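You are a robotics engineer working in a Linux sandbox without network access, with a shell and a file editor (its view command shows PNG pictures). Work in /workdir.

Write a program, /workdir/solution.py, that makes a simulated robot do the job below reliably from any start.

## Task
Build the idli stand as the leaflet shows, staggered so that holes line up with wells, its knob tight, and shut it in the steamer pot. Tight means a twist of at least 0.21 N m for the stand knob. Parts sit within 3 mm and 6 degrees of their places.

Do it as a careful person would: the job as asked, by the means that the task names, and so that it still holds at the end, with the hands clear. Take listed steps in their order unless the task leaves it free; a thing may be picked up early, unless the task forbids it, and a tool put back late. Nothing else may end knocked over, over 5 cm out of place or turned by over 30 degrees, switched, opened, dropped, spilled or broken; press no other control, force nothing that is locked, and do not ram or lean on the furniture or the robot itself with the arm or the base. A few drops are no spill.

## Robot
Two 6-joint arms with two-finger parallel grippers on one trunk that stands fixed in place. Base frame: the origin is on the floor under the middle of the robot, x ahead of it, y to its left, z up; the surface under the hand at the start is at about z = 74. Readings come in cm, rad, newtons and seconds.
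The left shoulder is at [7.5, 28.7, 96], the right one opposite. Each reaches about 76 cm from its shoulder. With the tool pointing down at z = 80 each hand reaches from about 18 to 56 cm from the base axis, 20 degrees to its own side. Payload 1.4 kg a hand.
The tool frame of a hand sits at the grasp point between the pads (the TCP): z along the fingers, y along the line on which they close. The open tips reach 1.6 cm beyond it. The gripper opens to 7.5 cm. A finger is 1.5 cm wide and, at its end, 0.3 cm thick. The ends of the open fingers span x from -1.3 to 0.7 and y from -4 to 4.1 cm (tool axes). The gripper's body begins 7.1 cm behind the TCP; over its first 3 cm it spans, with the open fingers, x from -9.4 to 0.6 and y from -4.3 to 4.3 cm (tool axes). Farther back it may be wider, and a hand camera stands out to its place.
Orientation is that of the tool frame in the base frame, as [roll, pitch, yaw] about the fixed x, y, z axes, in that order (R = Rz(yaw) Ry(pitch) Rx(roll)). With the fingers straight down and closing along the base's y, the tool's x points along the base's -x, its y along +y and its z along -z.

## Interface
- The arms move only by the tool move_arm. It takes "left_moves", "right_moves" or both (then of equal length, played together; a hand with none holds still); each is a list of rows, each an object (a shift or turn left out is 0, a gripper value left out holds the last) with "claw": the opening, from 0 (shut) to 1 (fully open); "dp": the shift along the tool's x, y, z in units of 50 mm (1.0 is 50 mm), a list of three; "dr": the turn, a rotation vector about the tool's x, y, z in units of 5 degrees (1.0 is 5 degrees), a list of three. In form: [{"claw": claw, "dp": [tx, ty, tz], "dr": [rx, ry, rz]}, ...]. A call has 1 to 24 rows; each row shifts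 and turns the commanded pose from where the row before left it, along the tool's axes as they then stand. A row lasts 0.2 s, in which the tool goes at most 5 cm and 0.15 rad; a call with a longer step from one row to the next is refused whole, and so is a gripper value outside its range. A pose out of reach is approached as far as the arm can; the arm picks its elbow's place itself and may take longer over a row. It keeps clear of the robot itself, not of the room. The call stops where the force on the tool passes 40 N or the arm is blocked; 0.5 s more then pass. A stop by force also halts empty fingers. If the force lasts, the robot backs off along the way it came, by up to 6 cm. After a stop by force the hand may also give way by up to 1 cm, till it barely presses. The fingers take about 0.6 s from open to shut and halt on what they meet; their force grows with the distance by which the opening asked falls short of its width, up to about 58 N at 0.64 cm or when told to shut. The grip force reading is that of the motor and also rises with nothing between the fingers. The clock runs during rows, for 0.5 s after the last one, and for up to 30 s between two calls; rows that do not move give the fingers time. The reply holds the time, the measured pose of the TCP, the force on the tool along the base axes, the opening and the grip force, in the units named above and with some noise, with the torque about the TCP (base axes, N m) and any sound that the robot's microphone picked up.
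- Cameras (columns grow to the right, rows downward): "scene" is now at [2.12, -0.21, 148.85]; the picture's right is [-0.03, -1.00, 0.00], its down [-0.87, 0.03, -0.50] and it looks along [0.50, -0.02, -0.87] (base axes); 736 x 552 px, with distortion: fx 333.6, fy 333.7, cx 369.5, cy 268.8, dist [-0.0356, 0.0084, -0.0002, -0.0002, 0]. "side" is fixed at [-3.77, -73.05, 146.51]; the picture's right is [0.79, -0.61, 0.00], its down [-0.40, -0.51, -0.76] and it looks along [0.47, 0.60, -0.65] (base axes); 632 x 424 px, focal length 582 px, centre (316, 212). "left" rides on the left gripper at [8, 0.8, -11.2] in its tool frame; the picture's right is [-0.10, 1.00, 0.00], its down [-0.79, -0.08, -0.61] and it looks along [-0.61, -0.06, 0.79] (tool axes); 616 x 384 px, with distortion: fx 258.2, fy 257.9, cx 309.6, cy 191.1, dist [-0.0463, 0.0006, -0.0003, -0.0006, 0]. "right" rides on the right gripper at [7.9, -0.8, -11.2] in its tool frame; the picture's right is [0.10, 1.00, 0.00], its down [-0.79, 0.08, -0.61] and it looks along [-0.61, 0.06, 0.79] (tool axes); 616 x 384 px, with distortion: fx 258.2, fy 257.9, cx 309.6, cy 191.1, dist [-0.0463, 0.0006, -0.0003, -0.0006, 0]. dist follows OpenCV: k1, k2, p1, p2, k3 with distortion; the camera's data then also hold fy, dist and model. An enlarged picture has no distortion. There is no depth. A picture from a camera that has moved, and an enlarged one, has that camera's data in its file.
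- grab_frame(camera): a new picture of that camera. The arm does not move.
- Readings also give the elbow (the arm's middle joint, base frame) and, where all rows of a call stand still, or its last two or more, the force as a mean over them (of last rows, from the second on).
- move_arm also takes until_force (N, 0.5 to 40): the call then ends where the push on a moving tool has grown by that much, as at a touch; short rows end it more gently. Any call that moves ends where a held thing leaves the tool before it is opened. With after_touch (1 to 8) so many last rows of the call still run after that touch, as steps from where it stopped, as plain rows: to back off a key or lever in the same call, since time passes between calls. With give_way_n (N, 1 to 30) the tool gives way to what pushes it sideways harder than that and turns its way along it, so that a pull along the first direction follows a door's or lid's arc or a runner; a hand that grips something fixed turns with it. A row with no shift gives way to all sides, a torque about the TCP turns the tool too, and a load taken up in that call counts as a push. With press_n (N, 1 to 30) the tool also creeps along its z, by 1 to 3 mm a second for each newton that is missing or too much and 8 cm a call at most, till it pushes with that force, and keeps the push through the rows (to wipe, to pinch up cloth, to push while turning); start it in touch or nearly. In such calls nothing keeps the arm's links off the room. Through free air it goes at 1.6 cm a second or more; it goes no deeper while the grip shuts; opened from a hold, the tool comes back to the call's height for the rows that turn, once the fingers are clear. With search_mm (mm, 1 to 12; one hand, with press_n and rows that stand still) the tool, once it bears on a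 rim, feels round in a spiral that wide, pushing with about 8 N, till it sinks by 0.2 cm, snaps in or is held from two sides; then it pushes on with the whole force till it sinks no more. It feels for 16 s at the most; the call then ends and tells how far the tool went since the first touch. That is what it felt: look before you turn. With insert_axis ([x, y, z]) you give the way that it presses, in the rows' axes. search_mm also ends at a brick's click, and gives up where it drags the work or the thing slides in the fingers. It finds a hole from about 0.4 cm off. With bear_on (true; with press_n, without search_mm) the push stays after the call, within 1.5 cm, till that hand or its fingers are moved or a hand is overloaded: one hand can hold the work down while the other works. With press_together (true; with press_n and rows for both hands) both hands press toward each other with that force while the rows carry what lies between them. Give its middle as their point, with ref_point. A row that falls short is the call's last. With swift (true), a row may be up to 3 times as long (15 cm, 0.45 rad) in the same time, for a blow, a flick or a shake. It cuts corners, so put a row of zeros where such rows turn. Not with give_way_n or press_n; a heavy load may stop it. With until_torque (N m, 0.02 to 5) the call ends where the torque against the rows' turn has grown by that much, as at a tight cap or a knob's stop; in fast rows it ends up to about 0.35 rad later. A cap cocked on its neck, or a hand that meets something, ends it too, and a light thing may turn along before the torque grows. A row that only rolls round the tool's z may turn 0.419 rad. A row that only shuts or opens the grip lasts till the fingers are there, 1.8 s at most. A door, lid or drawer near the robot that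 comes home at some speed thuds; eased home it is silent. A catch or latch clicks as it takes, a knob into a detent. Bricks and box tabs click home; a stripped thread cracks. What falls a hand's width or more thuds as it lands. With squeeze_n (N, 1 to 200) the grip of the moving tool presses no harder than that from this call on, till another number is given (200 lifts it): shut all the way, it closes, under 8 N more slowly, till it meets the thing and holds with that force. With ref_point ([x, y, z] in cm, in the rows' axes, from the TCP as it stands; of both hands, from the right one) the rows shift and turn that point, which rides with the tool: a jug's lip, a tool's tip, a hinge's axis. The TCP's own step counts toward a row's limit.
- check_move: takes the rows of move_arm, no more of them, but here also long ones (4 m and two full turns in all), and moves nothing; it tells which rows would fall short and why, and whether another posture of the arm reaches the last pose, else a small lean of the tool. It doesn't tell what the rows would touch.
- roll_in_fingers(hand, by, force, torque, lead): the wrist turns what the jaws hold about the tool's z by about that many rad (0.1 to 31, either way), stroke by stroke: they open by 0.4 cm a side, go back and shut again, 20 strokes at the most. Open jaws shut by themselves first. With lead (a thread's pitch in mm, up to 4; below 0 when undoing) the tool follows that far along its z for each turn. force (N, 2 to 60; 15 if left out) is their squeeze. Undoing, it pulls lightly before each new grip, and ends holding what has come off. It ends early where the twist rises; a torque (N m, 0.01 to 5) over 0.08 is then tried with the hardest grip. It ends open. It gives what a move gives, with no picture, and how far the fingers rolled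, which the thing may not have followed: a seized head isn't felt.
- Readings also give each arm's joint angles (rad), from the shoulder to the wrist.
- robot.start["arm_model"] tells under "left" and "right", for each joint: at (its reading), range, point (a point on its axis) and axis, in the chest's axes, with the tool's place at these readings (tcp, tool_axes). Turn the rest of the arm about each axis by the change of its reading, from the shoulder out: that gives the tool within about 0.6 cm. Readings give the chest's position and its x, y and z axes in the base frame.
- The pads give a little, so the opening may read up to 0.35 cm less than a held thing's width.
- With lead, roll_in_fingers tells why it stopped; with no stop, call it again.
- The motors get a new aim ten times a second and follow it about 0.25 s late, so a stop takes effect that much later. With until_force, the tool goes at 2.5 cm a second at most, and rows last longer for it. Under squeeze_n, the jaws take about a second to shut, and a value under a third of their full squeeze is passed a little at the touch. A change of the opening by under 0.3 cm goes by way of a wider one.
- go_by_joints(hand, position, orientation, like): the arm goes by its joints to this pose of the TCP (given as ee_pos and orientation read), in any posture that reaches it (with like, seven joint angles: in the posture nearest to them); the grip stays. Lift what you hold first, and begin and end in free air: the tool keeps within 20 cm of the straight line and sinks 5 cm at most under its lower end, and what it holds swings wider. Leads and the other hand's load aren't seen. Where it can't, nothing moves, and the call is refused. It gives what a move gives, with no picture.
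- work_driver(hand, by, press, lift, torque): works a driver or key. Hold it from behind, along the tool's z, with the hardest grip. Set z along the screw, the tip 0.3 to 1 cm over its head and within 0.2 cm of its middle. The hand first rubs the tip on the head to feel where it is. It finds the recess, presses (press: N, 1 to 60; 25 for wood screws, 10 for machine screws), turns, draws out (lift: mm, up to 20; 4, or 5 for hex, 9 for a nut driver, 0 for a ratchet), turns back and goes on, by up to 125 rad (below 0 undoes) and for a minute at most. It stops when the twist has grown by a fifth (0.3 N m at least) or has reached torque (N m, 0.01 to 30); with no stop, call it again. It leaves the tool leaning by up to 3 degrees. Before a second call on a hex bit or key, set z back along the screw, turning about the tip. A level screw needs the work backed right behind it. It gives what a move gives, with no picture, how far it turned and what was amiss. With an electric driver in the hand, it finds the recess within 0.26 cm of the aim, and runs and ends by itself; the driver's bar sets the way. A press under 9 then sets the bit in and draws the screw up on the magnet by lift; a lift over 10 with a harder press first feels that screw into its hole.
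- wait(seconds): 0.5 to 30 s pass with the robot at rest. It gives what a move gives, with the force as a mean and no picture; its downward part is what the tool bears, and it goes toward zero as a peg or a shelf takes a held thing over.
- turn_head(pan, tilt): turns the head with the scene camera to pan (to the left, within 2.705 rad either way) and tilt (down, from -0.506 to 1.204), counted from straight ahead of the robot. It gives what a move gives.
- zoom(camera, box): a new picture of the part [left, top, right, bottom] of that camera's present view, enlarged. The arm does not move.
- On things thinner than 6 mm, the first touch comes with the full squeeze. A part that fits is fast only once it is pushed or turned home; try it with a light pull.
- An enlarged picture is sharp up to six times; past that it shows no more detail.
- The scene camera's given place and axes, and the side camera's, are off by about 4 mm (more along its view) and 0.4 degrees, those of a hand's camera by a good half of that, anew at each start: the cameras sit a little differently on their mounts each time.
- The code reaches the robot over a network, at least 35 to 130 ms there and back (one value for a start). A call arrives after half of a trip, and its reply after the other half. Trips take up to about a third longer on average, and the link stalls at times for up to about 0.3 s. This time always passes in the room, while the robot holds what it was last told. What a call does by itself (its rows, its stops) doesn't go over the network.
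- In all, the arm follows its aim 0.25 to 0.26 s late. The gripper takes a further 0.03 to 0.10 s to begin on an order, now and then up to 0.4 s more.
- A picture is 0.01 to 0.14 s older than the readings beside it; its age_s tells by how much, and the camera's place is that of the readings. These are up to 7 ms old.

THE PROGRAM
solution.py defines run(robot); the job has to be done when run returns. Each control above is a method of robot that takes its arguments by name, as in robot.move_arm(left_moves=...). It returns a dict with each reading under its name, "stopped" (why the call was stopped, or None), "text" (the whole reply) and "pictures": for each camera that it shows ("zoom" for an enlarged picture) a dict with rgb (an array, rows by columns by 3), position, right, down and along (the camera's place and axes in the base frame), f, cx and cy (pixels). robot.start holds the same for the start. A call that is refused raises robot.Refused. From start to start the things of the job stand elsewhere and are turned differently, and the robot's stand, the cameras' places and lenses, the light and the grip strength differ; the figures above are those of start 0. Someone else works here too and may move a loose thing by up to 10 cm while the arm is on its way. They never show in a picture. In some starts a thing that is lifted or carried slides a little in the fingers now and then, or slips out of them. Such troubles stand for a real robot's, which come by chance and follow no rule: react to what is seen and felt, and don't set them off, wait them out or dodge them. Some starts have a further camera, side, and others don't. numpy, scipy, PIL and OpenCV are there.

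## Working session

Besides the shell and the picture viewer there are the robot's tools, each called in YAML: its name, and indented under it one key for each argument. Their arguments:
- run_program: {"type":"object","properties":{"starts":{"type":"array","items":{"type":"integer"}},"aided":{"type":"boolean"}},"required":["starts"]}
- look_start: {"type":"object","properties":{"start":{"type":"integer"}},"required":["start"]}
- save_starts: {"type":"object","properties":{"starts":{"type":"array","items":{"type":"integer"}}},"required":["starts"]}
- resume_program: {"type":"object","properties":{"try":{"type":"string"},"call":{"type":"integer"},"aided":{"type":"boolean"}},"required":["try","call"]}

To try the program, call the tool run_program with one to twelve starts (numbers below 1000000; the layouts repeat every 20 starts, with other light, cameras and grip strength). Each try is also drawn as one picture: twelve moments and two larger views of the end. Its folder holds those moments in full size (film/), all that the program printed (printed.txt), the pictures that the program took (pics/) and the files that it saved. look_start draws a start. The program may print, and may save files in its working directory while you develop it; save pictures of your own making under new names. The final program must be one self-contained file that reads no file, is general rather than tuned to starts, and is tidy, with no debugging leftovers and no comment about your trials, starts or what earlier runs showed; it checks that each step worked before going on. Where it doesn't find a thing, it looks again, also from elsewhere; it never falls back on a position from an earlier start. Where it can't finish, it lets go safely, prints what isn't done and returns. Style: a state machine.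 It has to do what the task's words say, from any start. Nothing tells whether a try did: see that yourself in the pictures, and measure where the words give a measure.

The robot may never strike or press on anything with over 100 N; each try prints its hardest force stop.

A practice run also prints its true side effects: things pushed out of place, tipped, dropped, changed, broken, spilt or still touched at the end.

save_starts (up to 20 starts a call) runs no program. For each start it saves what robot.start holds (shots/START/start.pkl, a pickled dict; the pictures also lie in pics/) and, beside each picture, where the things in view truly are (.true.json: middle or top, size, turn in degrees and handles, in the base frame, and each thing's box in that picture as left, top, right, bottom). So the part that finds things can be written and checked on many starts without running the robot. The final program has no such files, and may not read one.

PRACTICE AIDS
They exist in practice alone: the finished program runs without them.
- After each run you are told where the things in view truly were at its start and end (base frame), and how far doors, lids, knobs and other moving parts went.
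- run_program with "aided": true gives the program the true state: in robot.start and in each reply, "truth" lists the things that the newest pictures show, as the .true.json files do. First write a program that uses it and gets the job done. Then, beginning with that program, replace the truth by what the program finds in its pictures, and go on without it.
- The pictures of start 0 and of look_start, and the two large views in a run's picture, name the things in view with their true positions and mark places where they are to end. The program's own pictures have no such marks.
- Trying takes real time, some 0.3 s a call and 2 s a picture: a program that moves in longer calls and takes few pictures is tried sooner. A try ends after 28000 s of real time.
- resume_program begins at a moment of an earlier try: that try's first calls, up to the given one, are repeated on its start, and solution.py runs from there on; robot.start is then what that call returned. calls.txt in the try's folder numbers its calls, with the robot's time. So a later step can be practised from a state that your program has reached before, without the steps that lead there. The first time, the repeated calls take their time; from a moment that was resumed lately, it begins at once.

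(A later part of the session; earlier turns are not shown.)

```bash
cd /workdir && cat src/g_job*
```

```text
# ---------------------------------------------------------------- the job

PRESS = 24.0  # N on the knob, so that the stand's foot holds on the table
FREE_TWIST, TIGHT_TWIST, MOST_TWIST = 0.22, 0.37, 0.47  # N m as read, of which the joints' friction takes about 0.11
MOST_SETBACKS, MOST_PICKS = 7, 40
AIMS = np.array([[-0.06, 0, 0], [-0.35, 0, 0], [0.25, 0, 0], [-0.1, 0.25, 0], [-0.1, -0.25, 0]])  # beside the rod
NEAR_RIM = {STAND: Outline(0.08, [(5.41, 0.33, 0, 0, 70), (5.51, 0, 0, 0, 70)]),
            PLATE: Outline(0.08, [(7.554, 0.1, 0.09, 0, 60)]),
            POT: Outline(0.1, [(8.895, 15.44, 0.174, 0, 60), (8.895, 15.44, -0.174, 0, 60)])}


class Job:
    """The state machine. Each state is a method that does one step and returns the next state.

    begin -> calibrate -> look -> decide -> pick -> a delivery -> look ...
    The deliveries are thread, restagger, draw_near, put_in_pot, cover and set_aside. With the knob on
    the rod, decide leads to reach_knob -> screw ... -> tighten; with nothing to take, to search; with
    the pot shut, to finish.
    A Trouble in any state leads to recover, and from there to look or to give_up.
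    """

    def __init__(self, robot):
        self.robot, self.head = robot, Head(robot)
        self.arms = [Arm(robot, side) for side in ("left", "right")]
        self.uncalibrated = list(self.arms)
        self.scene = self.back = None
        self.plan = self.delivery = self.taken = self.stagger = self.stroke = None
        self.tight = self.potted = self.lid_moved = self.searched = False
        self.setbacks = self.picks = self.drawings = self.pressings = self.centrings = 0
        self.turns = 0.0
        self.dice = np.random.default_rng(0)

    # Getting ready.

    def begin(self):
        """Clears the head's view, levels its camera and finds how far back the work surface is free."""
        for arm in self.arms:
            self.park(arm)
        self.robot.turn_head(pan=-0.05 + (0, 0.2, -0.2)[self.setbacks % 3], tilt=1.05)
        self.head, self.uncalibrated = Head(self.robot), list(self.arms)
        self.head.look()
        scene = Scene(self.head)
        if len(scene.plates) < 3 or not scene.stand or not scene.pot:
            raise Trouble("the plates, the stand and the pot are not all to be seen")
        self.head.correct(scene.levelling())
        self.back = max([plate.p[0] + 9 for plate in scene.plates] + [scene.pot.p[0] + 12])
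        self.scene = Scene(self.head, self.back)
        return self.calibrate

    def calibrate(self):
        """Finds an arm's errors from where its camera sees the plates' holes in several postures."""
        arm, sightings = self.uncalibrated[0], []
        marks = np.vstack([plate.pose.apply(HOLES) for plate in self.scene.plates])
        for pose, middle in calibration_views(arm, self.scene):
            self.travel(arm, pose)
            view = arm.look(middle, 12)
            pivot = Pose(view.pose.p)
            moved, used = fit_spots(view, view.dark_spots(middle), pivot, pivot.local(marks),
                                    deviations(2, 2, 0.1, 0.1), 0.22 * view.focal[0], np.arange(-4, 5) * 2.5 * DEG)
            if used.sum() >= 18:
                sightings.append((arm.reading, pivot @ moved.inverse() @ view.pose))
                arm.calibrate(sightings)
        self.park(arm)
        if len(sightings) < 4 or (arm.calibrate(sightings) < 4).sum() < 4:
            raise Trouble(f"the {arm.side} hand's camera doesn't agree with the head's")
        self.uncalibrated.remove(arm)
        return self.calibrate if self.uncalibrated else self.look

    # Finding out what is next.

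    def look(self):
        for arm in self.arms:
            self.park(arm)
        before, self.scene = self.scene, Scene(self.head, self.back)
        if self.carrier:
            self.scene.overview = before.overview
        return self.decide

    def decide(self):
        scene = self.scene
        if self.carrier:
            return self.delivery if self.setbacks < 3 else self.set_aside
        if scene.covered and self.potted and scene.lid.pose.lean < 1.2 * DEG:
            return self.finish
        if scene.top_knob and not self.tight:
            far = min(flat(scene.stand.p - arm.base) for arm in self.arms) > 47.5 and self.drawings < 2
            return self.pick if far and self.prepare(*self.drawing()) else self.reach_knob
        if scene.lacks_small_parts and not self.tight and not self.searched:
            return self.pick if scene.lid and not self.lid_moved and self.prepare(*self.clearing(scene.lid)) else self.search
        return self.pick if any(self.prepare(*errand) for errand in self.errands()) else self.search

    def prepare(self, things, goal, delivery):
        self.plan, self.delivery = self.choose_grasp(things, goal), delivery
        return bool(self.plan)

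    def errands(self):
        """What to take next, where to and how; after that, what would make way for it."""
        scene = self.scene
        if scene.covered:
            yield ([scene.lid], self.lid_goal(), self.cover) if self.potted else self.clearing(scene.lid)
        elif not scene.stand or not scene.pot:
            return
        elif self.tight and scene.top_plate:
            off_centre = flat(scene.stand.p - scene.pot.p)
            self.potted = off_centre < (0.18 if self.centrings < 3 else 0.3 if self.centrings < 5 else 1.2)
            if not self.potted:
                yield [scene.built_stand], self.pot_goal(), self.put_in_pot
                if scene.top_knob and not scene.potted and self.drawings < 4:
                    yield self.drawing()
            elif scene.lid:
                yield [scene.lid], self.lid_goal(), self.cover
                yield self.clearing(scene.lid)
        elif self.stagger_error() > 3 * DEG:
            yield [scene.top_plate], self.stagger_goal(), self.restagger
        elif scene.top_spacer:
            self.stagger = None
            for part in scene.small_parts:
                if self.shaded(part, scene.tiers + 1):
                    yield self.clearing(part)
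            yield scene.plates, self.rod_goal(PLATE), self.thread
            if scene.plates:
                yield self.clearing(scene.stand)
        else:
            self.stagger = None
            kind = SPACER if scene.tiers < TIERS else KNOB
            parts = [part for part in scene.small_parts if part.kind is kind and not (
                scene.lid and flat(part.p - scene.lid.p) < LID.radius + kind.radius + 0.3)]
            yield [part for part in parts if self.shaded(part, TIERS)], self.rod_goal(kind), self.thread
            yield parts, self.rod_goal(kind), self.thread
            for part in parts:
                yield self.clearing(part)
            if any(flat(part.p - scene.stand.p) < 14 for part in parts):
                yield self.clearing(scene.stand)
            if scene.lid and not self.lid_moved:
                yield self.clearing(scene.lid)

    def clearing(self, thing):
        return [thing], self.aside_goal(thing), self.set_aside

    def drawing(self):
        return [self.scene.top_knob], self.near_goal(), self.draw_near

    def stagger_error(self):
        """How far the plate last put on is turned from its place; 0 where the stand has been moved since."""
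        if not self.stagger:
            return 0.0
        top = self.scene.top_plate
        if not top or np.linalg.norm(top.p - self.stagger.p) > 1.5:
            return 0.0
        return abs(wrap(top.pose.yaw - self.stagger.yaw, PLATE_PERIOD))

    def shaded(self, part, tiers):
        """Whether a small part would be out of sight or hard to take with so many plates on the stand."""
        if flat(part.p - self.scene.stand.p) > 24:
            return False
        room = self.scene.room([part], [Thing(PLATE, Pose(self.scene.stand.p + plate_height(tiers) * UP))])
        return any(room.hides(point, self.scene.eye) for point in part.p + ring(1.2, 1.0, 4)) or not any(
            cost < 3 for cost, _, _ in grasps(part, self.arms, room))

    def search(self):
        """Looks over the table with the hands' cameras for what the head doesn't see."""
        scene, known, self.searched = self.scene, len(self.scene.things), True
        for arm in self.arms[::-1]:
            for pose in lookouts(arm, scene.room()):
                self.travel(arm, pose)
                ahead = np.r_[(pose.p + 10 * (pose.R[:, 2] - pose.R[:, 0]))[:2], TABLE]
                scene.gather(arm, [(ahead, 100)] + [(ahead + side * pose.R[:, 1], 13) for side in (-13, 13)])
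                if len(scene.things) > known:
                    self.park(arm)
                    return self.decide
            self.park(arm)
        self.setbacks += 2
        raise Trouble("the next part can't be found or reached")

    # Where things go.

    def rim_marks(self, thing):
        return thing.pose.apply(NEAR_RIM[thing.kind].seen_from(thing.pose.local(self.scene.eye))[0][::4])

    def rod_goal(self, kind):
        scene = self.scene
        if not scene.stand:
            return Goal(scene.room(), [], 0)
        room, rod_top = scene.room([scene.stand]), scene.stand.p[2] + ROD_TOP
        seat = scene.stand.p + (COLLAR_TOP + scene.tiers * TIER) * UP
        if kind is SPACER:
            return Goal(room, [seat], rod_top + 2.2 - seat[2], rod_top=rod_top)
        if kind is KNOB:
            return Goal(room, [seat + THREAD_LENGTH * UP], rod_top + 1.6 - seat[2], twist=-60 * DEG)
        crowded = any(flat(thing.p - seat) < PLATE_RADIUS + thing.kind.radius + 0.5
                      for thing in scene.things if thing not in scene.stack + scene.small_parts)
        seat = seat + SPACER_HEIGHT * UP
        over = np.r_[seat[:2], rod_top + WELL_DEPTH + 2.2]
        yaws = scene.top_plate and scene.top_plate.pose.yaw + STAGGER + PLATE_PERIOD * np.arange(3)
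        marks = np.vstack([over + ring(5.5, 0, 16), self.rim_marks(scene.top_plate or scene.stand)])
        return Goal(room, [] if crowded else [seat], over[2] - seat[2], yaws, rod_top, marks=marks, eye=scene.eye)

    def stagger_goal(self):
        top = self.scene.top_plate
        yaw = top.pose.yaw + wrap(self.stagger.yaw - top.pose.yaw, PLATE_PERIOD)
        return Goal(self.scene.room(self.scene.stack), [top.p], 0.5, [yaw])

    def near_goal(self):
        """Places to which the stand can slide, handy for the arm that serves the pot."""
        scene = self.scene
        others = [thing for thing in scene.things if thing not in scene.stack]
        arm = min(self.arms, key=lambda arm: flat((scene.pot or scene.stand).p - arm.base))
        spots = scene.handy_spots(scene.built_stand, others, [arm], sliding=True)
        return Goal(scene.room(scene.stack), [np.r_[spot[:2], scene.top_knob.p[2]] for spot in spots], HOVER)

    def pot_goal(self):
        pot = self.scene.pot
        if not pot:
            return Goal(self.scene.room(), [], 0)
        point, rise = pot.p + (POT_FLOOR + KNOB_SEAT) * UP, POT_RIM - POT_FLOOR + 2.2
        marks = np.vstack([point + ring(5.5, z - HUB_HEIGHT) for z in (0, rise)] + [self.rim_marks(pot)])
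        return Goal(self.scene.room(self.scene.stack), [point], rise, marks=marks, eye=self.scene.eye)

    def lid_goal(self):
        pot = self.scene.pot
        if not pot:
            return Goal(self.scene.room(), [], 0)
        point, rise = pot.p + LID_SEAT * UP, 6.0
        marks = np.vstack([point + ring(9.0, rise, 16), self.rim_marks(pot)])
        return Goal(self.scene.room([self.scene.lid] + self.scene.stack), [point], rise, marks=marks, eye=self.scene.eye)

    def aside_goal(self, thing, or_back=False):
        """Bare places on the table, the handiest first; a plate only goes back to where it lay."""
        scene, kind = self.scene, thing.kind
        own = scene.stack if kind in (STAND, BUILT_STAND) else [thing]
        others = [other for other in scene.things if other not in own]
        spots = [] if kind is PLATE else scene.handy_spots(thing, others, self.arms)
        vacant = all(flat(other.p - thing.p) > other.kind.radius + kind.radius - 1.5 for other in others)
        if or_back and (vacant or self.setbacks > MOST_SETBACKS):
            spots.append(thing.p)
        return Goal(scene.room(own), spots, HOVER)

    # Taking things.

    def choose_grasp(self, things, goal):
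        """The thing, arm, grasp and way there that suit both the taking and the goal best, or None."""
        scene, options, placings = self.scene, [], {}
        for thing in things if goal.points else []:
            own = scene.stack if thing.kind is BUILT_STAND or thing in scene.stack else [thing]
            rod_top = scene.stand.p[2] + ROD_TOP if thing is scene.top_plate else 0.0
            options += [(cost + self.dice.uniform(0, self.setbacks), thing, arm, grasp)
                        for cost, arm, grasp in grasps(thing, self.arms, scene.room(own), rod_top)]
        ranked = []
        for cost, thing, arm, grasp in sorted(options, key=lambda option: option[0]):
            load = Thing(thing.kind, grasp.inverse() @ thing.pose)
            key = (arm, round(load.pose.R[0, 2], 2)) if goal.yaws is None else len(ranked)
            if key not in placings:
                placings[key] = goal.best(arm, load)[0]
            ranked.append((cost + placings[key], thing, arm, grasp, load))
        for cost, thing, arm, grasp, load in sorted(ranked, key=lambda option: option[0])[:20]:
            if cost < np.inf:
                hover, over = grasp.shifted(HOVER * UP), goal.best(arm, load)[1]
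                path = scene.room().route(arm, arm.goal, hover, hand_balls(thing.kind.opening))
                onward = flat(over.p - thing.p) < 1.5 or self.haul(arm, load, thing, hover, over @ load.pose.inverse())
                if path and onward and arm.allows(path + [grasp]):
                    return thing, arm, grasp, path
        return None

    def pick(self):
        thing, arm, grasp, path = self.plan
        kind = thing.kind
        self.picks += 1
        arm.trim = np.zeros(6)
        arm.follow(path, kind.opening)
        arm.settle(0.3, 1)
        seen = self.sight(arm, thing)
        grasp = grasp.shifted(seen.apply(kind.grip * UP) - thing.pose.apply(kind.grip * UP))
        arm.way_out = grasp.p[2] + HOVER
        if thing is self.scene.top_plate:
            arm.way_out = max(arm.way_out, self.scene.stand.p[2] + ROD_TOP + 2)
        arm.sink(grasp, (1.0, 0))
        arm.settle(0.15, 2)
        self.close_on(arm, kind, kind.squeeze)
        arm.load, self.taken = Thing(kind, arm.pose.inverse() @ seen), Thing(kind, seen)
        arm.bear(kind.weight + (kind is STAND) * self.scene.tiers * PLATE.weight)
        if kind is LID and self.delivery == self.set_aside:
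            self.lid_moved = True
            return self.look
        return self.delivery

    def sight(self, arm, thing):
        """Where a hand's camera sees a thing that should be close before it."""
        kind = thing.kind
< truncated lines 289-322 >
...f thing.kind is not POT and flat(thing.p - taken.p) < 1]
        return self.scene.room(gone).route(arm, start, end, hand_balls(load.kind.width),
                                           load.pose.apply(load.kind.hull), 13)

    def route(self, arm, end, opening):
        if arm.load:
            return self.haul(arm, arm.load, self.taken, arm.goal, end)
        room = self.scene.room() if self.scene else Room([], 75.0)
        return room.route(arm, arm.goal, end, hand_balls(opening or arm.opening))

    def travel(self, arm, *ends, opening=None):
        """Goes to the first of some poses to which there is a way."""
        self.withdraw(arm)
        path = next(filter(None, (self.route(arm, end, opening) for end in ends if arm.margin(end) > 0.05)), None)
        if not path:
            raise Trouble(f"there is no way for the {arm.side} arm")
        arm.trim = np.zeros(6)
        arm.follow(path, opening)

    def park(self, arm):
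        """Takes an arm out of the head's view; a load stays upright and over the table."""
        if arm.parked:
            return
        side = np.sign(arm.base[1])
        if arm.load:
            tilt = stance(arm, arm.goal)[4]
            height = max(97, TABLE + 12 - (arm.load.pose.apply(arm.load.kind.hull) @ arm.goal.R[2]).min())
            self.travel(arm, *[pose_at(arm, reach, side * 40 * DEG, height, 0, tilt) for reach in (29, 34, 40, 46, 52)])
        else:
            self.travel(arm, Pose([20, side * 52, 100], hand_axes(side * 50 * DEG, 20 * DEG)))
        if arm.adrift and not arm.load:
            arm.realign()
        arm.parked = True

    def carry(self, arm, goal):
        """Brings the load over its goal; returns the pose in which it is to be let go, or None."""
        _, over, end = goal.best(arm, arm.load)
        if end and flat(arm.load_pose.p - end.p) > 1.5:
            self.travel(arm, arm.tip_for(over))
            arm.settle(0.3, 2)
        if end:
            arm.way_out = arm.tip_for(over).p[2]
        return end

    def bring(self, arm, pose, within=0.07, speed=6.0):
        arm.slide(arm.tip_for(pose), speed)
        arm.settle(within)

    def let_go(self, arm, opening):
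        with contextlib.suppress(Trouble):
            arm.bear(0.0)
        arm.release(opening)
        self.withdraw(arm)

    # Watching a load.

    def track(self, arm, view):
        """Learns from a picture how the load sits in the fingers; tells whether it was seen."""
        kind = arm.load.kind
        outline = {LID: LID.outline, BUILT_STAND: PLATE.outline}.get(kind, kind.handle)
        offset = Pose(-HUB_HEIGHT * UP * (kind is BUILT_STAND))

        def fit(sigma):
            pose, share = outline.fit(view, arm.load_pose @ offset, sigma, 1.1)
            return pose @ offset.inverse(), share

        firm = fit(deviations(0.25, 0.15, 0.01 if kind is BUILT_STAND else 0.004, 0.1))
        slid = fit(deviations(0.5, 0.5, 0.15, 0.1))
        pose, share = slid if slid[1] > firm[1] + 0.13 else firm
        if share > 0.3:
            arm.load.pose = arm.pose.inverse() @ pose
        return share > 0.3

    def confirm(self, arm, view, thing):
        """Makes sure by its near rim, as far as the arm leaves it in sight, that a thing has not been moved."""
        in_sight = share_in_sight(arm, arm.pose, hand_balls(arm.opening), self.rim_marks(thing), self.scene.eye)
        pose, share = NEAR_RIM[thing.kind].fit(view, thing.pose, deviations(0.2, 0.01, 0.002), 0.4)
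        if in_sight > 0.3 and (share < 0.5 * in_sight or flat(pose.p - thing.p) > 0.4):
            raise Trouble(f"the {'pot' if thing.kind is POT else 'stand'} is not where it was")

    def find_rod(self, arm):
        """The rod's tip, as the camera sees it that also watches the load over it.

        A hand's camera tells its distance poorly, so that is averaged with where the head saw the stand.
        """
        scene, kind = self.scene, arm.load.kind
        known = scene.stand.p + ROD_TOP * UP
        if kind is PLATE:
            below = scene.top_plate or scene.stand
            view = self.head.look((arm.load_pose.p + below.p) / 2, 13)
            self.confirm(arm, view, below)
            self.track(arm, view)
            return known
        view = arm.look(known - 1.1 * UP, 2.4)
        stand, share = (ROD_IN_HUB if kind is KNOB else ROD).fit(view, scene.stand.pose, deviations(0.5, 0.5, 0.002), 1.0)
        if share < (0.3 if kind is KNOB else 0.4):
            raise Trouble("the stand is not where it was")
        if not self.track(arm, arm.look(arm.load_pose.apply(kind.grip * UP), kind.grip + 1.2)):
            raise Trouble(f"the {kind.name} sits badly in the fingers")
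        tip = stand.apply(ROD_TOP * UP)
        sight = (tip - view.pose.p) / np.linalg.norm(tip - view.pose.p)
        return tip + sight * ((known - tip) @ sight) / 2

    def steer(self, arm, pose, within):
        """Brings the load to a pose over the pot, by what the head sees of both."""
        pot = self.scene.pot
        for _ in range(4):
            view = self.head.look((arm.load_pose.p + pot.p + POT_RIM * UP) / 2, 11 + 0.25 * (pose.p[2] - pot.p[2] - 14))
            if pose.p[2] > pot.p[2] + POT_RIM + 2:
                self.confirm(arm, view, pot)
            self.track(arm, view)
            foot = arm.load.kind.hull[:, 2].min() * UP
            if max(flat(arm.load_pose.apply(point) - pose.apply(point)) for point in (foot, 0 * UP)) < within:
                return
            self.bring(arm, pose, 0.6 * within, 4)

    # The deliveries.

    def thread(self):
        """Lowers a spacer, a plate or the knob onto the rod; where it catches on the tip, it tries beside."""
        arm = self.carrier
        kind, goal = arm.load.kind, self.rod_goal(arm.load.kind)
        end = self.carry(arm, goal)
        if not end:
            return self.set_aside
        self.stagger = Pose(goal.points[0], end.R) if kind is PLATE and self.scene.tiers else None
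        ahead = rot_z(bearing(arm.goal.R[:, 1]) - np.pi / 2)
        for offset in AIMS:
            at_tip = Pose(self.find_rod(arm) + ahead @ offset, end.R)
            if self.slip_on(arm, at_tip):
                break
            arm.slide(arm.goal.shifted((arm.way_out - arm.goal.p[2]) * UP), 6)
        else:
            raise Trouble(f"the {kind.name} doesn't go onto the rod")
        if kind is KNOB:
            arm.bear(-3.0)
            arm.load, self.turns = None, 0.0
            arm.turn_about(at_tip.p, goal.twist)
        else:
            depth = self.scene.stand.p[2] + ROD_TOP - (goal.best(arm, arm.load)[2] or end).p[2]
            arm.slide(arm.tip_for(at_tip.shifted((0.1 - depth) * UP)), 5)
            if arm.lag[2] < -1.2 or flat(arm.lag) > 0.8:
                raise Trouble(f"the {kind.name} sticks on the rod")
        self.let_go(arm, kind.opening)
        self.setbacks = 0
        return self.look

    def slip_on(self, arm, at_tip):
        """Lowers the load over the rod's tip in steps too short to slide it off; tells whether it went freely."""
        def went(depth):
            offset = arm.load_pose.p - at_tip.p
            return offset[2] < 0.4 - depth and flat(offset) < 0.6

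        arm.sink(arm.tip_for(at_tip), (1.2, 0.55, -0.8))
        if went(0.8) and arm.load.kind is not KNOB:
            arm.slide(arm.goal.shifted(-0.7 * UP), 4)
            return went(1.3)
        return went(0.8)

    def restagger(self):
        arm = self.carrier
        error = wrap(self.stagger.yaw - arm.load_pose.yaw, PLATE_PERIOD)
        axis, arm.load = arm.load_pose.p, None
        arm.turn_about(axis, error, 4 * DEG)
        self.let_go(arm, PLATE.opening)
        return self.look

    def draw_near(self):
        """Slides the stand over the table by its knob, with a light push that keeps a loose knob on the rod."""
        arm = self.carrier
        end, knob = self.near_goal().best(arm, arm.load)[2], arm.load_pose
        self.drawings += 1
        tip, arm.load = arm.tip_for(Pose(np.r_[(end or knob).p[:2], knob.p[2]], (end or knob).R)), None
        arm.bear(-2.0)
        arm.slide(tip, 3)
        self.let_go(arm, KNOB.opening)
        return self.look

    def put_in_pot(self):
        arm = self.carrier
        end = self.carry(arm, self.pot_goal())
        if not end:
            return self.set_aside
        if arm.load_pose.p[2] > end.p[2] + POT_RIM:
            self.steer(arm, Pose(np.r_[end.p[:2], arm.load_pose.p[2]], end.R), 0.3)
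            for height in (12, 6):
                self.bring(arm, end.shifted(height * UP), 0.2)
        else:
            end = Pose(end.p, rot_z(arm.load_pose.yaw))
        self.bring(arm, end.shifted(0.5 * UP), 0.1, 4)
        self.steer(arm, end.shifted(0.5 * UP), 0.08)
        arm.slide(arm.goal.shifted(-0.5 * UP), 1.5)
        self.centrings += 1
        arm.way_out = arm.goal.p[2] + HOVER + 1
        self.let_go(arm, BUILT_STAND.opening)
        self.setbacks = 0
        return self.look

    def cover(self):
        """Sets the lid on the pot and works it in under a light push."""
        arm = self.carrier
        end = self.carry(arm, self.lid_goal())
        if not end:
            return self.set_aside
        if arm.load_pose.p[2] < end.p[2] + 3:
            end = Pose(end.p, rot_z(arm.load_pose.yaw))
        self.bring(arm, end.shifted(4.5 * UP), 0.15)
        self.steer(arm, end.shifted(4.5 * UP), 0.3)
        self.bring(arm, end.shifted(1.5 * UP), 0.08, 4)
        self.steer(arm, end.shifted(1.5 * UP), 0.08)
        arm.slide(arm.goal.shifted(-1.5 * UP), 2)
        arm.bear(-1.5)
        middle = arm.goal
        turns = np.linspace(0, 2, 22)
        arm.follow([middle.shifted(0.55 * np.sin(np.pi * turn / 2) * heading(2 * np.pi * turn)) for turn in turns])
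        self.let_go(arm, LID.opening)
        self.setbacks = 0
        return self.look

    def set_aside(self):
        arm = self.carrier
        end = self.carry(arm, self.aside_goal(self.taken, or_back=True))
        if not end:
            raise Trouble(f"there is no place for the {arm.load.kind.name}")
        self.bring(arm, end.shifted(0.7 * UP), 0.15)
        arm.slide(arm.goal.shifted(-0.8 * UP), 2)
        self.let_go(arm, arm.load.kind.opening)
        return self.look

    # The knob.

    def reach_knob(self):
        """Chooses a stroke, brings the open hand down round the knob and grips it."""
        stroke = self.stroke = Stroke.best(self.arms, self.scene)
        if not stroke:
            raise Trouble("no hand can turn the knob")
        arm = stroke.arm
        self.travel(arm, stroke.grasp(0.5).shifted(HOVER * UP), opening=stroke.OPENING)
        arm.settle(0.3, 1)
        seen = self.sight(arm, stroke.plate)
        stroke.plate.pose = Pose(seen.p, rot_z(seen.yaw))
        arm.way_out = arm.goal.p[2]
        arm.slide(stroke.grasp(0.5), 5)
        self.take_knob()
        return self.screw

    def take_knob(self):
        """Swings the open hand back round the knob and grips; tells how far the top plate has turned since."""
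        stroke = self.stroke
        arm, plate = stroke.arm, stroke.plate
        back = wrap(bearing(stroke.grasp().R[:, 1]) - bearing(arm.goal.R[:, 1]) - 2.5) + 2.5
        arm.turn_about(plate.p, back)
        seen = self.sight(arm, plate)
        if flat(seen.p - plate.p) > 1.1:
            raise Trouble("the stand is not where it was")
        turned, plate.pose = wrap(seen.yaw - plate.pose.yaw, PLATE_PERIOD), Pose(plate.p, rot_z(seen.yaw))
        arm.goal = stroke.grasp()
        arm.settle(0.25, 2)
        self.close_on(arm, KNOB, KNOB.squeeze)
        return abs(turned)

    def screw(self):
        """Turns the knob down by one stroke; once it is seated, the stand turns with it."""
        stroke = self.stroke
        arm = stroke.arm
        arm.weight = -3.0
        arm.turn_about(stroke.plate.p, -stroke.angle, until_torque=0.5)
        blocked = arm.stopped
        self.turns += stroke.angle / (2 * np.pi)
        arm.release(stroke.OPENING)
        return self.tighten if self.take_knob() > 20 * DEG or blocked or self.turns > 7.5 else self.screw

    def tighten(self):
        """Presses the stand onto the table, so that it can't turn along, and twists the knob tight."""
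        stroke = self.stroke
        arm, enough = stroke.arm, TIGHT_TWIST - 0.02 * min(self.pressings, 2)
        self.close_on(arm, KNOB, BUILT_STAND.squeeze)
        arm.bear(-min(PRESS + 3 * self.pressings, arm.most_press(arm.goal), 30))
        twists = np.zeros(0)
        for _ in range(int(min(stroke.angle, 100 * DEG) / (8 * DEG))):
            arm.turn_about(stroke.plate.p, -8 * DEG, 4 * DEG)
            twists = np.append(twists, arm.torque[2])
            if twists[-1] > MOST_TWIST or (twists > enough).sum() > 2 or flat(arm.lag) > 1.5:
                break
        self.tight = twists[-1] > MOST_TWIST or (twists > enough).sum() > 1
        arm.bear(0.0)
        arm.release(stroke.OPENING)
        if self.tight:
            self.withdraw(arm)
            self.setbacks = 0
            return self.look
        self.setbacks += 1
        if self.setbacks > MOST_SETBACKS:
            raise Trouble("the knob doesn't get tight")
        self.take_knob()
        if twists.max() < FREE_TWIST:
            self.turns = min(self.turns, 6.0)
            return self.screw
        self.pressings += 1
        return self.tighten

    # Endings.

    def recover(self, trouble):
        """Frees the hands from where they are, keeping hold of a load, and looks again."""
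        print(f"Looking again: {trouble}.")
        self.setbacks += 1
        for arm in self.arms:
            if not arm.load and not arm.parked:
                with contextlib.suppress(Trouble, self.robot.Refused):
                    self.let_go(arm, np.clip(arm.opening + 1.5, KNOB.opening, FULL_OPENING))
        if self.setbacks > MOST_SETBACKS:
            return self.give_up
        return self.begin if self.uncalibrated else self.look

    def give_up(self):
        with contextlib.suppress(Trouble, self.robot.Refused):
            if self.carrier:
                self.set_aside()
        for arm in self.arms:
            with contextlib.suppress(Trouble, self.robot.Refused):
                self.park(arm)
        steps = [("stacking the spacers and plates", self.tight or self.scene and self.scene.tiers == TIERS),
                 ("tightening the knob", self.tight), ("setting the stand in the pot", self.potted),
                 ("shutting the pot", False), ("putting down what a hand holds", not self.carrier)]
        print("Not done: " + ", ".join(step for step, done in steps if not done) + ".")

    def finish(self):
        print("The stand is built, its knob is tight and it is shut in the pot.")


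def run(robot):
    job = Job(robot)
    state = job.begin
    while state:
        try:
            state = job.give_up() if job.picks > MOST_PICKS else state()
        except (Trouble, robot.Refused) as trouble:
            state = job.recover(trouble)
```

```bash
cd /workdir && sed -n 255,300p src/g_job*; cat src/a_core* src/d_arm*
```

```text
        for cost, thing, arm, grasp, load in sorted(ranked, key=lambda option: option[0])[:20]:
            if cost < np.inf:
                hover, over = grasp.shifted(HOVER * UP), goal.best(arm, load)[1]
                path = scene.room().route(arm, arm.goal, hover, hand_balls(thing.kind.opening))
                onward = flat(over.p - thing.p) < 1.5 or self.haul(arm, load, thing, hover, over @ load.pose.inverse())
                if path and onward and arm.allows(path + [grasp]):
                    return thing, arm, grasp, path
        return None

    def pick(self):
        thing, arm, grasp, path = self.plan
        kind = thing.kind
        self.picks += 1
        arm.trim = np.zeros(6)
        arm.follow(path, kind.opening)
        arm.settle(0.3, 1)
        seen = self.sight(arm, thing)
        grasp = grasp.shifted(seen.apply(kind.grip * UP) - thing.pose.apply(kind.grip * UP))
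        arm.way_out = grasp.p[2] + HOVER
        if thing is self.scene.top_plate:
            arm.way_out = max(arm.way_out, self.scene.stand.p[2] + ROD_TOP + 2)
        arm.sink(grasp, (1.0, 0))
        arm.settle(0.15, 2)
        self.close_on(arm, kind, kind.squeeze)
        arm.load, self.taken = Thing(kind, arm.pose.inverse() @ seen), Thing(kind, seen)
        arm.bear(kind.weight + (kind is STAND) * self.scene.tiers * PLATE.weight)
        if kind is LID and self.delivery == self.set_aside:
            self.lid_moved = True
            return self.look
        return self.delivery

    def sight(self, arm, thing):
        """Where a hand's camera sees a thing that should be close before it."""
        kind = thing.kind
        view = arm.look(thing.pose.apply(kind.grip * UP), 9 if kind is PLATE else 3.3)
        sigma = deviations(0.5, 0.3, 0.01, 0.1) if kind is PLATE else deviations(0.3, 0.2, 0.002)
        pose, share = kind.handle.fit(view, thing.pose, sigma, 1.2)
        if share < 0.4:
            raise Trouble(f"the {kind.name} is not where it was")
        return pose

    def close_on(self, arm, kind, squeeze):
        arm.grip(0, squeeze_n=squeeze)
        if not max(kind.width - 0.5, 0.15) < arm.opening < kind.width + 0.2:
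            raise Trouble(f"the fingers have not closed on the {kind.name}")

"""Builds an idli stand as its leaflet shows and shuts it in the steamer pot.

Lengths are in cm and angles in rad. The world frame is the robot's base frame as the head
camera sees it, levelled on the plates that lie on the tray.
"""
import contextlib
import itertools
import time

import cv2
import numpy as np
from scipy.optimize import least_squares
from scipy.spatial import cKDTree
from scipy.spatial.transform import Rotation

UP = np.array([0.0, 0.0, 1.0])
DEG = np.pi / 180
TABLE = 74.0
TRAY_FLOOR = 0.4


class Trouble(Exception):
    """A step did not work; the state machine looks again and may try it anew."""


# ---------------------------------------------------------------- geometry

def rot_x(a):
    c, s = np.cos(a), np.sin(a)
    return np.array([[1.0, 0, 0], [0, c, -s], [0, s, c]])


def rot_y(a):
    c, s = np.cos(a), np.sin(a)
    return np.array([[c, 0, s], [0, 1.0, 0], [-s, 0, c]])


def rot_z(a):
    c, s = np.cos(a), np.sin(a)
    return np.array([[c, -s, 0], [s, c, 0], [0, 0, 1.0]])


def from_rotvec(v):
    return cv2.Rodrigues(np.asarray(v, float))[0]


def to_rotvec(m):
    return Rotation.from_matrix(m).as_rotvec()


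def wrap(a, period=2 * np.pi):
    return (a + period / 2) % period - period / 2


def flat(v):
    """Length of the level part of a vector."""
    v = np.asarray(v)
    return np.hypot(v[..., 0], v[..., 1])


def bearing(v):
    return np.arctan2(v[1], v[0])


def heading(a):
    return np.array([np.cos(a), np.sin(a), 0.0])


def ring(radius, z, count=12):
    angles = np.arange(count) * 2 * np.pi / count
    return np.column_stack([radius * np.cos(angles), radius * np.sin(angles), np.full(count, float(z))])


class Pose:
    """A rigid frame: its origin p and its axes, the columns of R."""

    def __init__(self, p, R=None):
        self.p = np.array(p, float)
        self.R = np.eye(3) if R is None else np.array(R, float)

    def __matmul__(self, other):
        return Pose(self.p + self.R @ other.p, self.R @ other.R)

    def inverse(self):
        return Pose(-self.R.T @ self.p, self.R.T)

    def apply(self, points):
        return np.asarray(points, float) @ self.R.T + self.p

    def local(self, points):
        return (np.asarray(points, float) - self.p) @ self.R

    def shifted(self, by):
        return Pose(self.p + by, self.R)

    def nudged(self, twist):
        """Shifted by twist[:3] and turned about its origin by twist[3:], along the world's axes."""
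        return Pose(self.p + twist[:3], from_rotvec(twist[3:]) @ self.R)

    def twist_from(self, other):
        return np.r_[self.p - other.p, to_rotvec(self.R @ other.R.T)]

    @property
    def yaw(self):
        return np.arctan2(self.R[1, 0] - self.R[0, 1], self.R[0, 0] + self.R[1, 1])

    @property
    def lean(self):
        return np.arccos(np.clip(self.R[2, 2], -1, 1))


def hand_axes(azimuth, tilt):
    """Tool axes with the fingers closing level and leaning from straight down toward an azimuth."""
    return rot_z(azimuth) @ rot_y(np.pi - tilt)


# ---------------------------------------------------------------- kinematics

UPPER_ARM = 26.4
FOREARM = np.array([-6.0, 0.0, 24.5])
WRIST_LINK = 7.4
WRIST_TO_TCP = np.array([4.41, 0.0, 16.63])
JOINT_LOW = np.array([-2.58, -1.535, 0.45, -1.535, -1.535, -2.059])
JOINT_HIGH = np.array([2.58, 2.059, 3.054, 1.535, 1.535, 2.059])


def arm_frames(base, q):
    """Frames of the shoulder, the elbow, the two wrist joints and the TCP."""
    shoulder = Pose(base + 2.0 * heading(q[0]), rot_z(q[0]) @ rot_y(q[1]))
    elbow = Pose(shoulder.p + UPPER_ARM * shoulder.R[:, 2], shoulder.R @ rot_y(q[2]))
    pitch = Pose(elbow.apply(FOREARM), elbow.R @ rot_y(q[3]))
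    wrist = Pose(pitch.p + WRIST_LINK * pitch.R[:, 2], pitch.R @ rot_x(q[4]) @ rot_z(q[5]))
    return shoulder, elbow, pitch, wrist, Pose(wrist.apply(WRIST_TO_TCP), wrist.R)


def arm_joints(base, tcp):
    """Joint angles for a pose of the TCP; out of reach the arm comes out stretched."""
    wrist = tcp.apply(-WRIST_TO_TCP) - base
    swing = bearing(wrist)
    m = rot_z(-swing) @ tcp.R
    pitch = np.arctan2(m[0, 2], m[2, 2]) % (2 * np.pi)
    out = flat(wrist) - 2.0 - WRIST_LINK * np.sin(pitch)
    up = wrist[2] - WRIST_LINK * np.cos(pitch)
    fore = np.hypot(FOREARM[0], FOREARM[2])
    cos_bend = (out ** 2 + up ** 2 - UPPER_ARM ** 2 - fore ** 2) / (2 * UPPER_ARM * fore)
    bend = np.arccos(np.clip(cos_bend, -1, 1))
    lift = np.arctan2(out, up) - np.arctan2(fore * np.sin(bend), UPPER_ARM + fore * np.cos(bend))
    elbow = bend - np.arctan2(FOREARM[0], FOREARM[2])
    return np.array([swing, lift, elbow, pitch - lift - elbow,
                     -np.arcsin(np.clip(m[1, 2], -1, 1)), np.arctan2(m[1, 0], m[1, 1])])


# ---------------------------------------------------------------- the arms

FULL_OPENING = 7.5
STIFFNESS = np.array([8000, 8000, 8000, 1000, 1000, 1000])  # N cm to the rad
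STICTION = np.array([2.5, 5.5, 3.5, 4.3, 3.8, 3.5]) / 1000  # how far friction keeps a joint behind its command
TIP = np.array([0.7, 0.0, 1.6])  # between the fingers' foremost corners, in the TCP's frame

# Joint offsets, base shift, camera shift, camera turn and the give of four joints under gravity.
ERROR_MEAN = np.r_[np.zeros(15), np.array([0.2, 0.3, 0.5, 0.1]) * DEG]
ERROR_SIGMA = np.r_[np.array([0.7, 1, 1, 4, 3, 4]) * DEG, 1.5, 1, 1, [0.3] * 3,
                    [0.3 * DEG] * 3, np.array([0.2, 0.5, 0.4, 0.3]) * DEG]


class Arm:
    """One arm with its gripper and camera. Poses given to it are those of the fingers' tip.

    load is the thing that it holds, with its pose in the tip's frame; way_out is the pose to which
    it has to withdraw before it may go anywhere else.
    """

    def __init__(self, robot, side):
        self.robot, self.side = robot, side
        start = robot.start
        axis = start["arm_model"][side]["point"][0]
        self.base = np.array([axis[0], axis[1], 0.0]) + start["chest position"]
        self.error = ERROR_MEAN.copy()
        self.take_readings(start)
        self.aim, self.goal = self.reading, self.pose
        self.trim = np.zeros(6)
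        self.weight = 0.0
        self.load = self.way_out = None
        self.parked = self.adrift = self.shaking = False
        self.mount = self.reading.inverse() @ picture_pose(start["pictures"][side])
        self.lens = View(start["pictures"][side], Pose(np.zeros(3)))

    def take_readings(self, reply):
        turn = Rotation.from_euler("xyz", reply[self.side + "_orientation"])
        self.reading = Pose(reply[self.side + "_ee_pos"], turn.as_matrix())
        self.opening = reply[self.side + "_gripper_width"]
        self.angles = list(reply[self.side + "_joint angles"])
        self.torque = np.array(reply[self.side + "_wrist_torque"])
        self.stopped = reply["stopped"] or ("out of reach" if "out of reach" in reply["text"] else None)

    # From the motors' readings to true poses and back.

    @staticmethod
    def joint_errors(q, error):
        fore = q[1] + q[2]
        hand = np.sin(fore + q[3]) * np.cos(q[4])
        elbow = 0.98 * np.sin(fore) - 0.24 * np.cos(fore) + 0.3 * hand
        loads = np.array([1.3 * np.sin(q[1]) + elbow, elbow, hand, np.sin(q[4])])
        return error[:6] + np.r_[0, loads * error[15:], 0]

    def true_tcp(self, reading, error):
        q = arm_joints(self.base, reading)
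        return arm_frames(self.base + error[6:9], q + self.joint_errors(q, error))[-1]

    def true_mount(self, error):
        return self.mount.nudged(error[9:15])

    def camera_pose(self, reading, error):
        return self.true_tcp(reading, error) @ self.true_mount(error)

    def joints_for(self, pose):
        """The motors' angles that bring the tip to a pose."""
        q = arm_joints(self.base + self.error[6:9], pose @ Pose(-TIP))
        return q - self.joint_errors(q - self.error[:6], self.error)

    def margin(self, pose):
        """How far the nearest joint stays from its end at a pose; below 0 out of reach."""
        q = self.joints_for(pose)
        return min((q - JOINT_LOW).min(), (JOINT_HIGH - q).min())

    @property
    def pose(self):
        return self.true_tcp(self.reading, self.error) @ Pose(TIP)

    @property
    def eye(self):
        """The camera's pose in the tip's frame."""
        return Pose(-TIP) @ self.true_mount(self.error)

    # Moving.

    def aim_for(self, pose, weight, ways=0.0):
        """The command for a pose, led by what the soft joints give to a weight and to friction.

        ways tells for each joint, from -1 to 1, which way it is turning.
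        """
        q = self.joints_for(pose.nudged(self.trim))
        shoulder, elbow, pitch, wrist, tcp = arm_frames(self.base, q)
        hinges = [(shoulder, 1), (elbow, 1), (pitch, 1), (pitch, 0), (wrist, 2)]
        lift = [np.cross(frame.R[:, axis], tcp.apply(TIP) - frame.p)[2] for frame, axis in hinges]
        return arm_frames(self.base, q + ways * STICTION + weight * np.r_[0, lift] / STIFFNESS)[-1]

    def rows_through(self, aims):
        steps = [last.inverse() @ aim for last, aim in zip([self.aim] + aims, aims)]
        return [{"dp": (step.p / 5).tolist(), "dr": (to_rotvec(step.R) / (5 * DEG)).tolist()} for step in steps]

    def allows(self, poses):
        """Asks the robot whether the arm can pass through the poses."""
        rows = self.rows_through([self.aim_for(pose, self.weight) for pose in poses[::-len(poses) // 20][::-1]])
        return "fall short" not in self.robot.check_move(**{self.side + "_moves": rows})["text"]

    def send(self, rows, **options):
        self.take_readings(self.robot.move_arm(**{self.side + "_moves": rows}, **options))
        self.parked, self.shaking = False, True
        if self.stopped:
            self.aim, self.goal, self.trim, self.adrift = self.reading, self.pose, np.zeros(6), True
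            self.weight = max(self.weight, 0.0)
        if self.load and self.opening < max(self.load.kind.width - 0.9, 0.15):
            name, self.load, self.weight = self.load.kind.name, None, 0.0
            raise Trouble(f"the {name} has slipped out of the fingers")
        if self.stopped and "until_torque" not in options:
            raise Trouble(f"the {self.side} arm was stopped: {self.stopped}")

    def realign(self):
        """After a stop the robot's own aim is not known; in free air this sets it anew."""
        angles = Rotation.from_matrix(self.aim.R).as_euler("xyz")
        self.take_readings(self.robot.go_by_joints(hand=self.side, position=self.aim.p.tolist(),
                                                   orientation=angles.tolist(), like=self.angles))
        self.adrift = False

    def follow(self, poses, opening=None, stride=4.8, **options):
        """Passes through the poses, one to a row, or in more rows where the command's step exceeds the stride."""
        aims, angles, ways = [], arm_joints(self.base, self.reading), np.zeros(6)
        for pose in poses:
            before, angles = angles, self.joints_for(pose)
            ways = np.clip(ways + (angles - before) / 0.002, -1, 1)
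            last = aims[-1] if aims else self.aim
            twist = self.aim_for(pose, self.weight, ways).twist_from(last)
            count = int(max(np.linalg.norm(twist[:3]) / stride, np.linalg.norm(twist[3:]) / 0.145)) + 1
            aims += [last.nudged(twist * (k + 1) / count) for k in range(count)]
        self.goal = poses[-1]
        for first in range(0, len(aims), 24):
            rows = self.rows_through(aims[first:first + 24])
            self.aim = aims[first:first + 24][-1]
            if opening is not None:
                rows[0]["claw"] = opening / FULL_OPENING
            self.send(rows, **options)
            if self.stopped:
                return

    def slide(self, to, speed=8.0, **options):
        """Goes straight to a pose, at a speed in cm a second."""
        twist = to.twist_from(self.goal)
        length = max(np.linalg.norm(twist[:3]), 25 * np.linalg.norm(twist[3:]))
        count = int(length / (0.2 * speed)) + 1
        self.follow([self.goal.nudged(twist * (k + 1) / count) for k in range(count)], **options)

    @property
    def lag(self):
        """The twist from where the tip is to where it should be."""
        return self.goal.twist_from(self.pose)

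    def turn_about(self, point, angle, step=8 * DEG, **options):
        """Swings the hand about the upright through a point."""
        angles = np.linspace(0, angle, int(abs(angle) / step) + 2)[1:]
        self.follow([Pose(point, rot_z(a)) @ self.goal.shifted(-point) for a in angles], **options)

    def settle(self, within=0.07, tries=4):
        """In free air, leads the command by what the joints fall short, till the tip is at its goal."""
        for _ in range(tries):
            miss = np.linalg.norm(self.lag[:3] * [1, 1, 0.5])
            if miss < within:
                break
            if miss > 2.5:
                raise Trouble(f"something holds the {self.side} arm back")
            self.trim = self.trim + (0.5 if miss < 0.25 else 0.9) * self.lag
            self.follow([self.goal] * 2)

    def sink(self, pose, heights):
        """Comes down through some heights over a pose, in free air up to the last, learning from each step."""
        for height in heights:
            self.trim = self.trim + np.clip(0.4 * self.lag, -0.5, 0.5)
            self.slide(pose.shifted(height * UP), 5)

    def bear(self, weight):
        """Takes up a weight in newtons where the hand is; below 0 it presses down."""
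        for step in np.linspace(self.weight, weight, int(np.ceil(abs(weight - self.weight) / 7.5)) + 1)[1:]:
            slight, self.weight = abs(step - self.weight) < 0.5, step
            if not slight:
                self.follow([self.goal], stride=0.8)

    def most_press(self, pose):
        """The hardest push at a pose whose command lies near enough not to be taken for a blocked arm."""
        slack = self.aim_for(pose, 0.0).p - self.aim_for(pose, -20.0).p
        return 20.0 * 10.5 / np.linalg.norm(slack)

    def grip(self, opening, **options):
        self.send([{"claw": opening / FULL_OPENING}, {}], **options)

    def release(self, opening):
        """Opens the fingers, if need be again after a stop."""
        self.load, self.weight = None, 0.0
        for _ in range(3):
            with contextlib.suppress(Trouble):
                self.follow([self.goal] * 3, opening)
            if self.opening > opening - 0.5:
                return
        raise Trouble(f"the {self.side} fingers don't open")

    @property
    def load_pose(self):
        return self.pose @ self.load.pose

    def tip_for(self, pose):
        """The tip's pose that brings the load to a pose."""
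        return pose @ self.load.pose.inverse()

    # Looking.

    def look(self, point, radius):
        """An enlarged view of a ball about a point, taken once the hand has come to rest."""
        if self.shaking:
            time.sleep(0.3)
            self.shaking = False
        self.lens.pose = self.camera_pose(self.reading, self.error)
        picture = take_picture(self.robot, self.side, self.lens, point, radius)
        self.reading = picture_pose(picture) @ self.mount.inverse()
        return View(picture, self.camera_pose(self.reading, self.error))

    def calibrate(self, sightings):
        """Fits the arm's errors to pairs of a reading and the camera's true pose."""
        noise = np.r_[[0.1] * 3, [0.15 * DEG] * 3]

        def misfit(error):
            misses = [self.camera_pose(reading, error).twist_from(seen) / noise for reading, seen in sightings]
            return np.r_[np.concatenate(misses), (error - ERROR_MEAN) / ERROR_SIGMA]

        fit = least_squares(misfit, self.error, x_scale=ERROR_SIGMA, loss="soft_l1", f_scale=2.0)
        self.error = fit.x
        self.goal = self.true_tcp(self.aim, self.error) @ Pose(TIP)
        return np.abs(fit.fun[:6 * len(sightings)]).reshape(-1, 6).max(1)


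def take_picture(robot, camera, lens, point=None, radius=None):
    if point is None:
        return robot.grab_frame(camera=camera)["pictures"][camera]
    half = np.clip(radius * lens.scale(point), lens.size[1] / 12, lens.size[1] / 2) * lens.size / lens.size[1]
    middle = np.clip(lens.project(point), half, lens.size - half)
    box = np.r_[middle - half, middle + half]
    return robot.zoom(camera=camera, box=[int(round(v)) for v in box])["pictures"]["zoom"]


class Head:
    """The scene camera; level is the correction that its given pose needs."""

    def __init__(self, robot):
        self.robot = robot
        self.level = Pose(np.zeros(3))
        self.lens = View(robot.start["pictures"]["scene"], picture_pose(robot.start["pictures"]["scene"]))

    def look(self, point=None, radius=None):
        picture = take_picture(self.robot, "scene", self.lens, point, radius)
        view = View(picture, self.level @ picture_pose(picture))
        if point is None:
            self.lens = view
        return view

    def correct(self, by):
        self.level = by @ self.level
        self.lens.pose = by @ self.lens.pose
```

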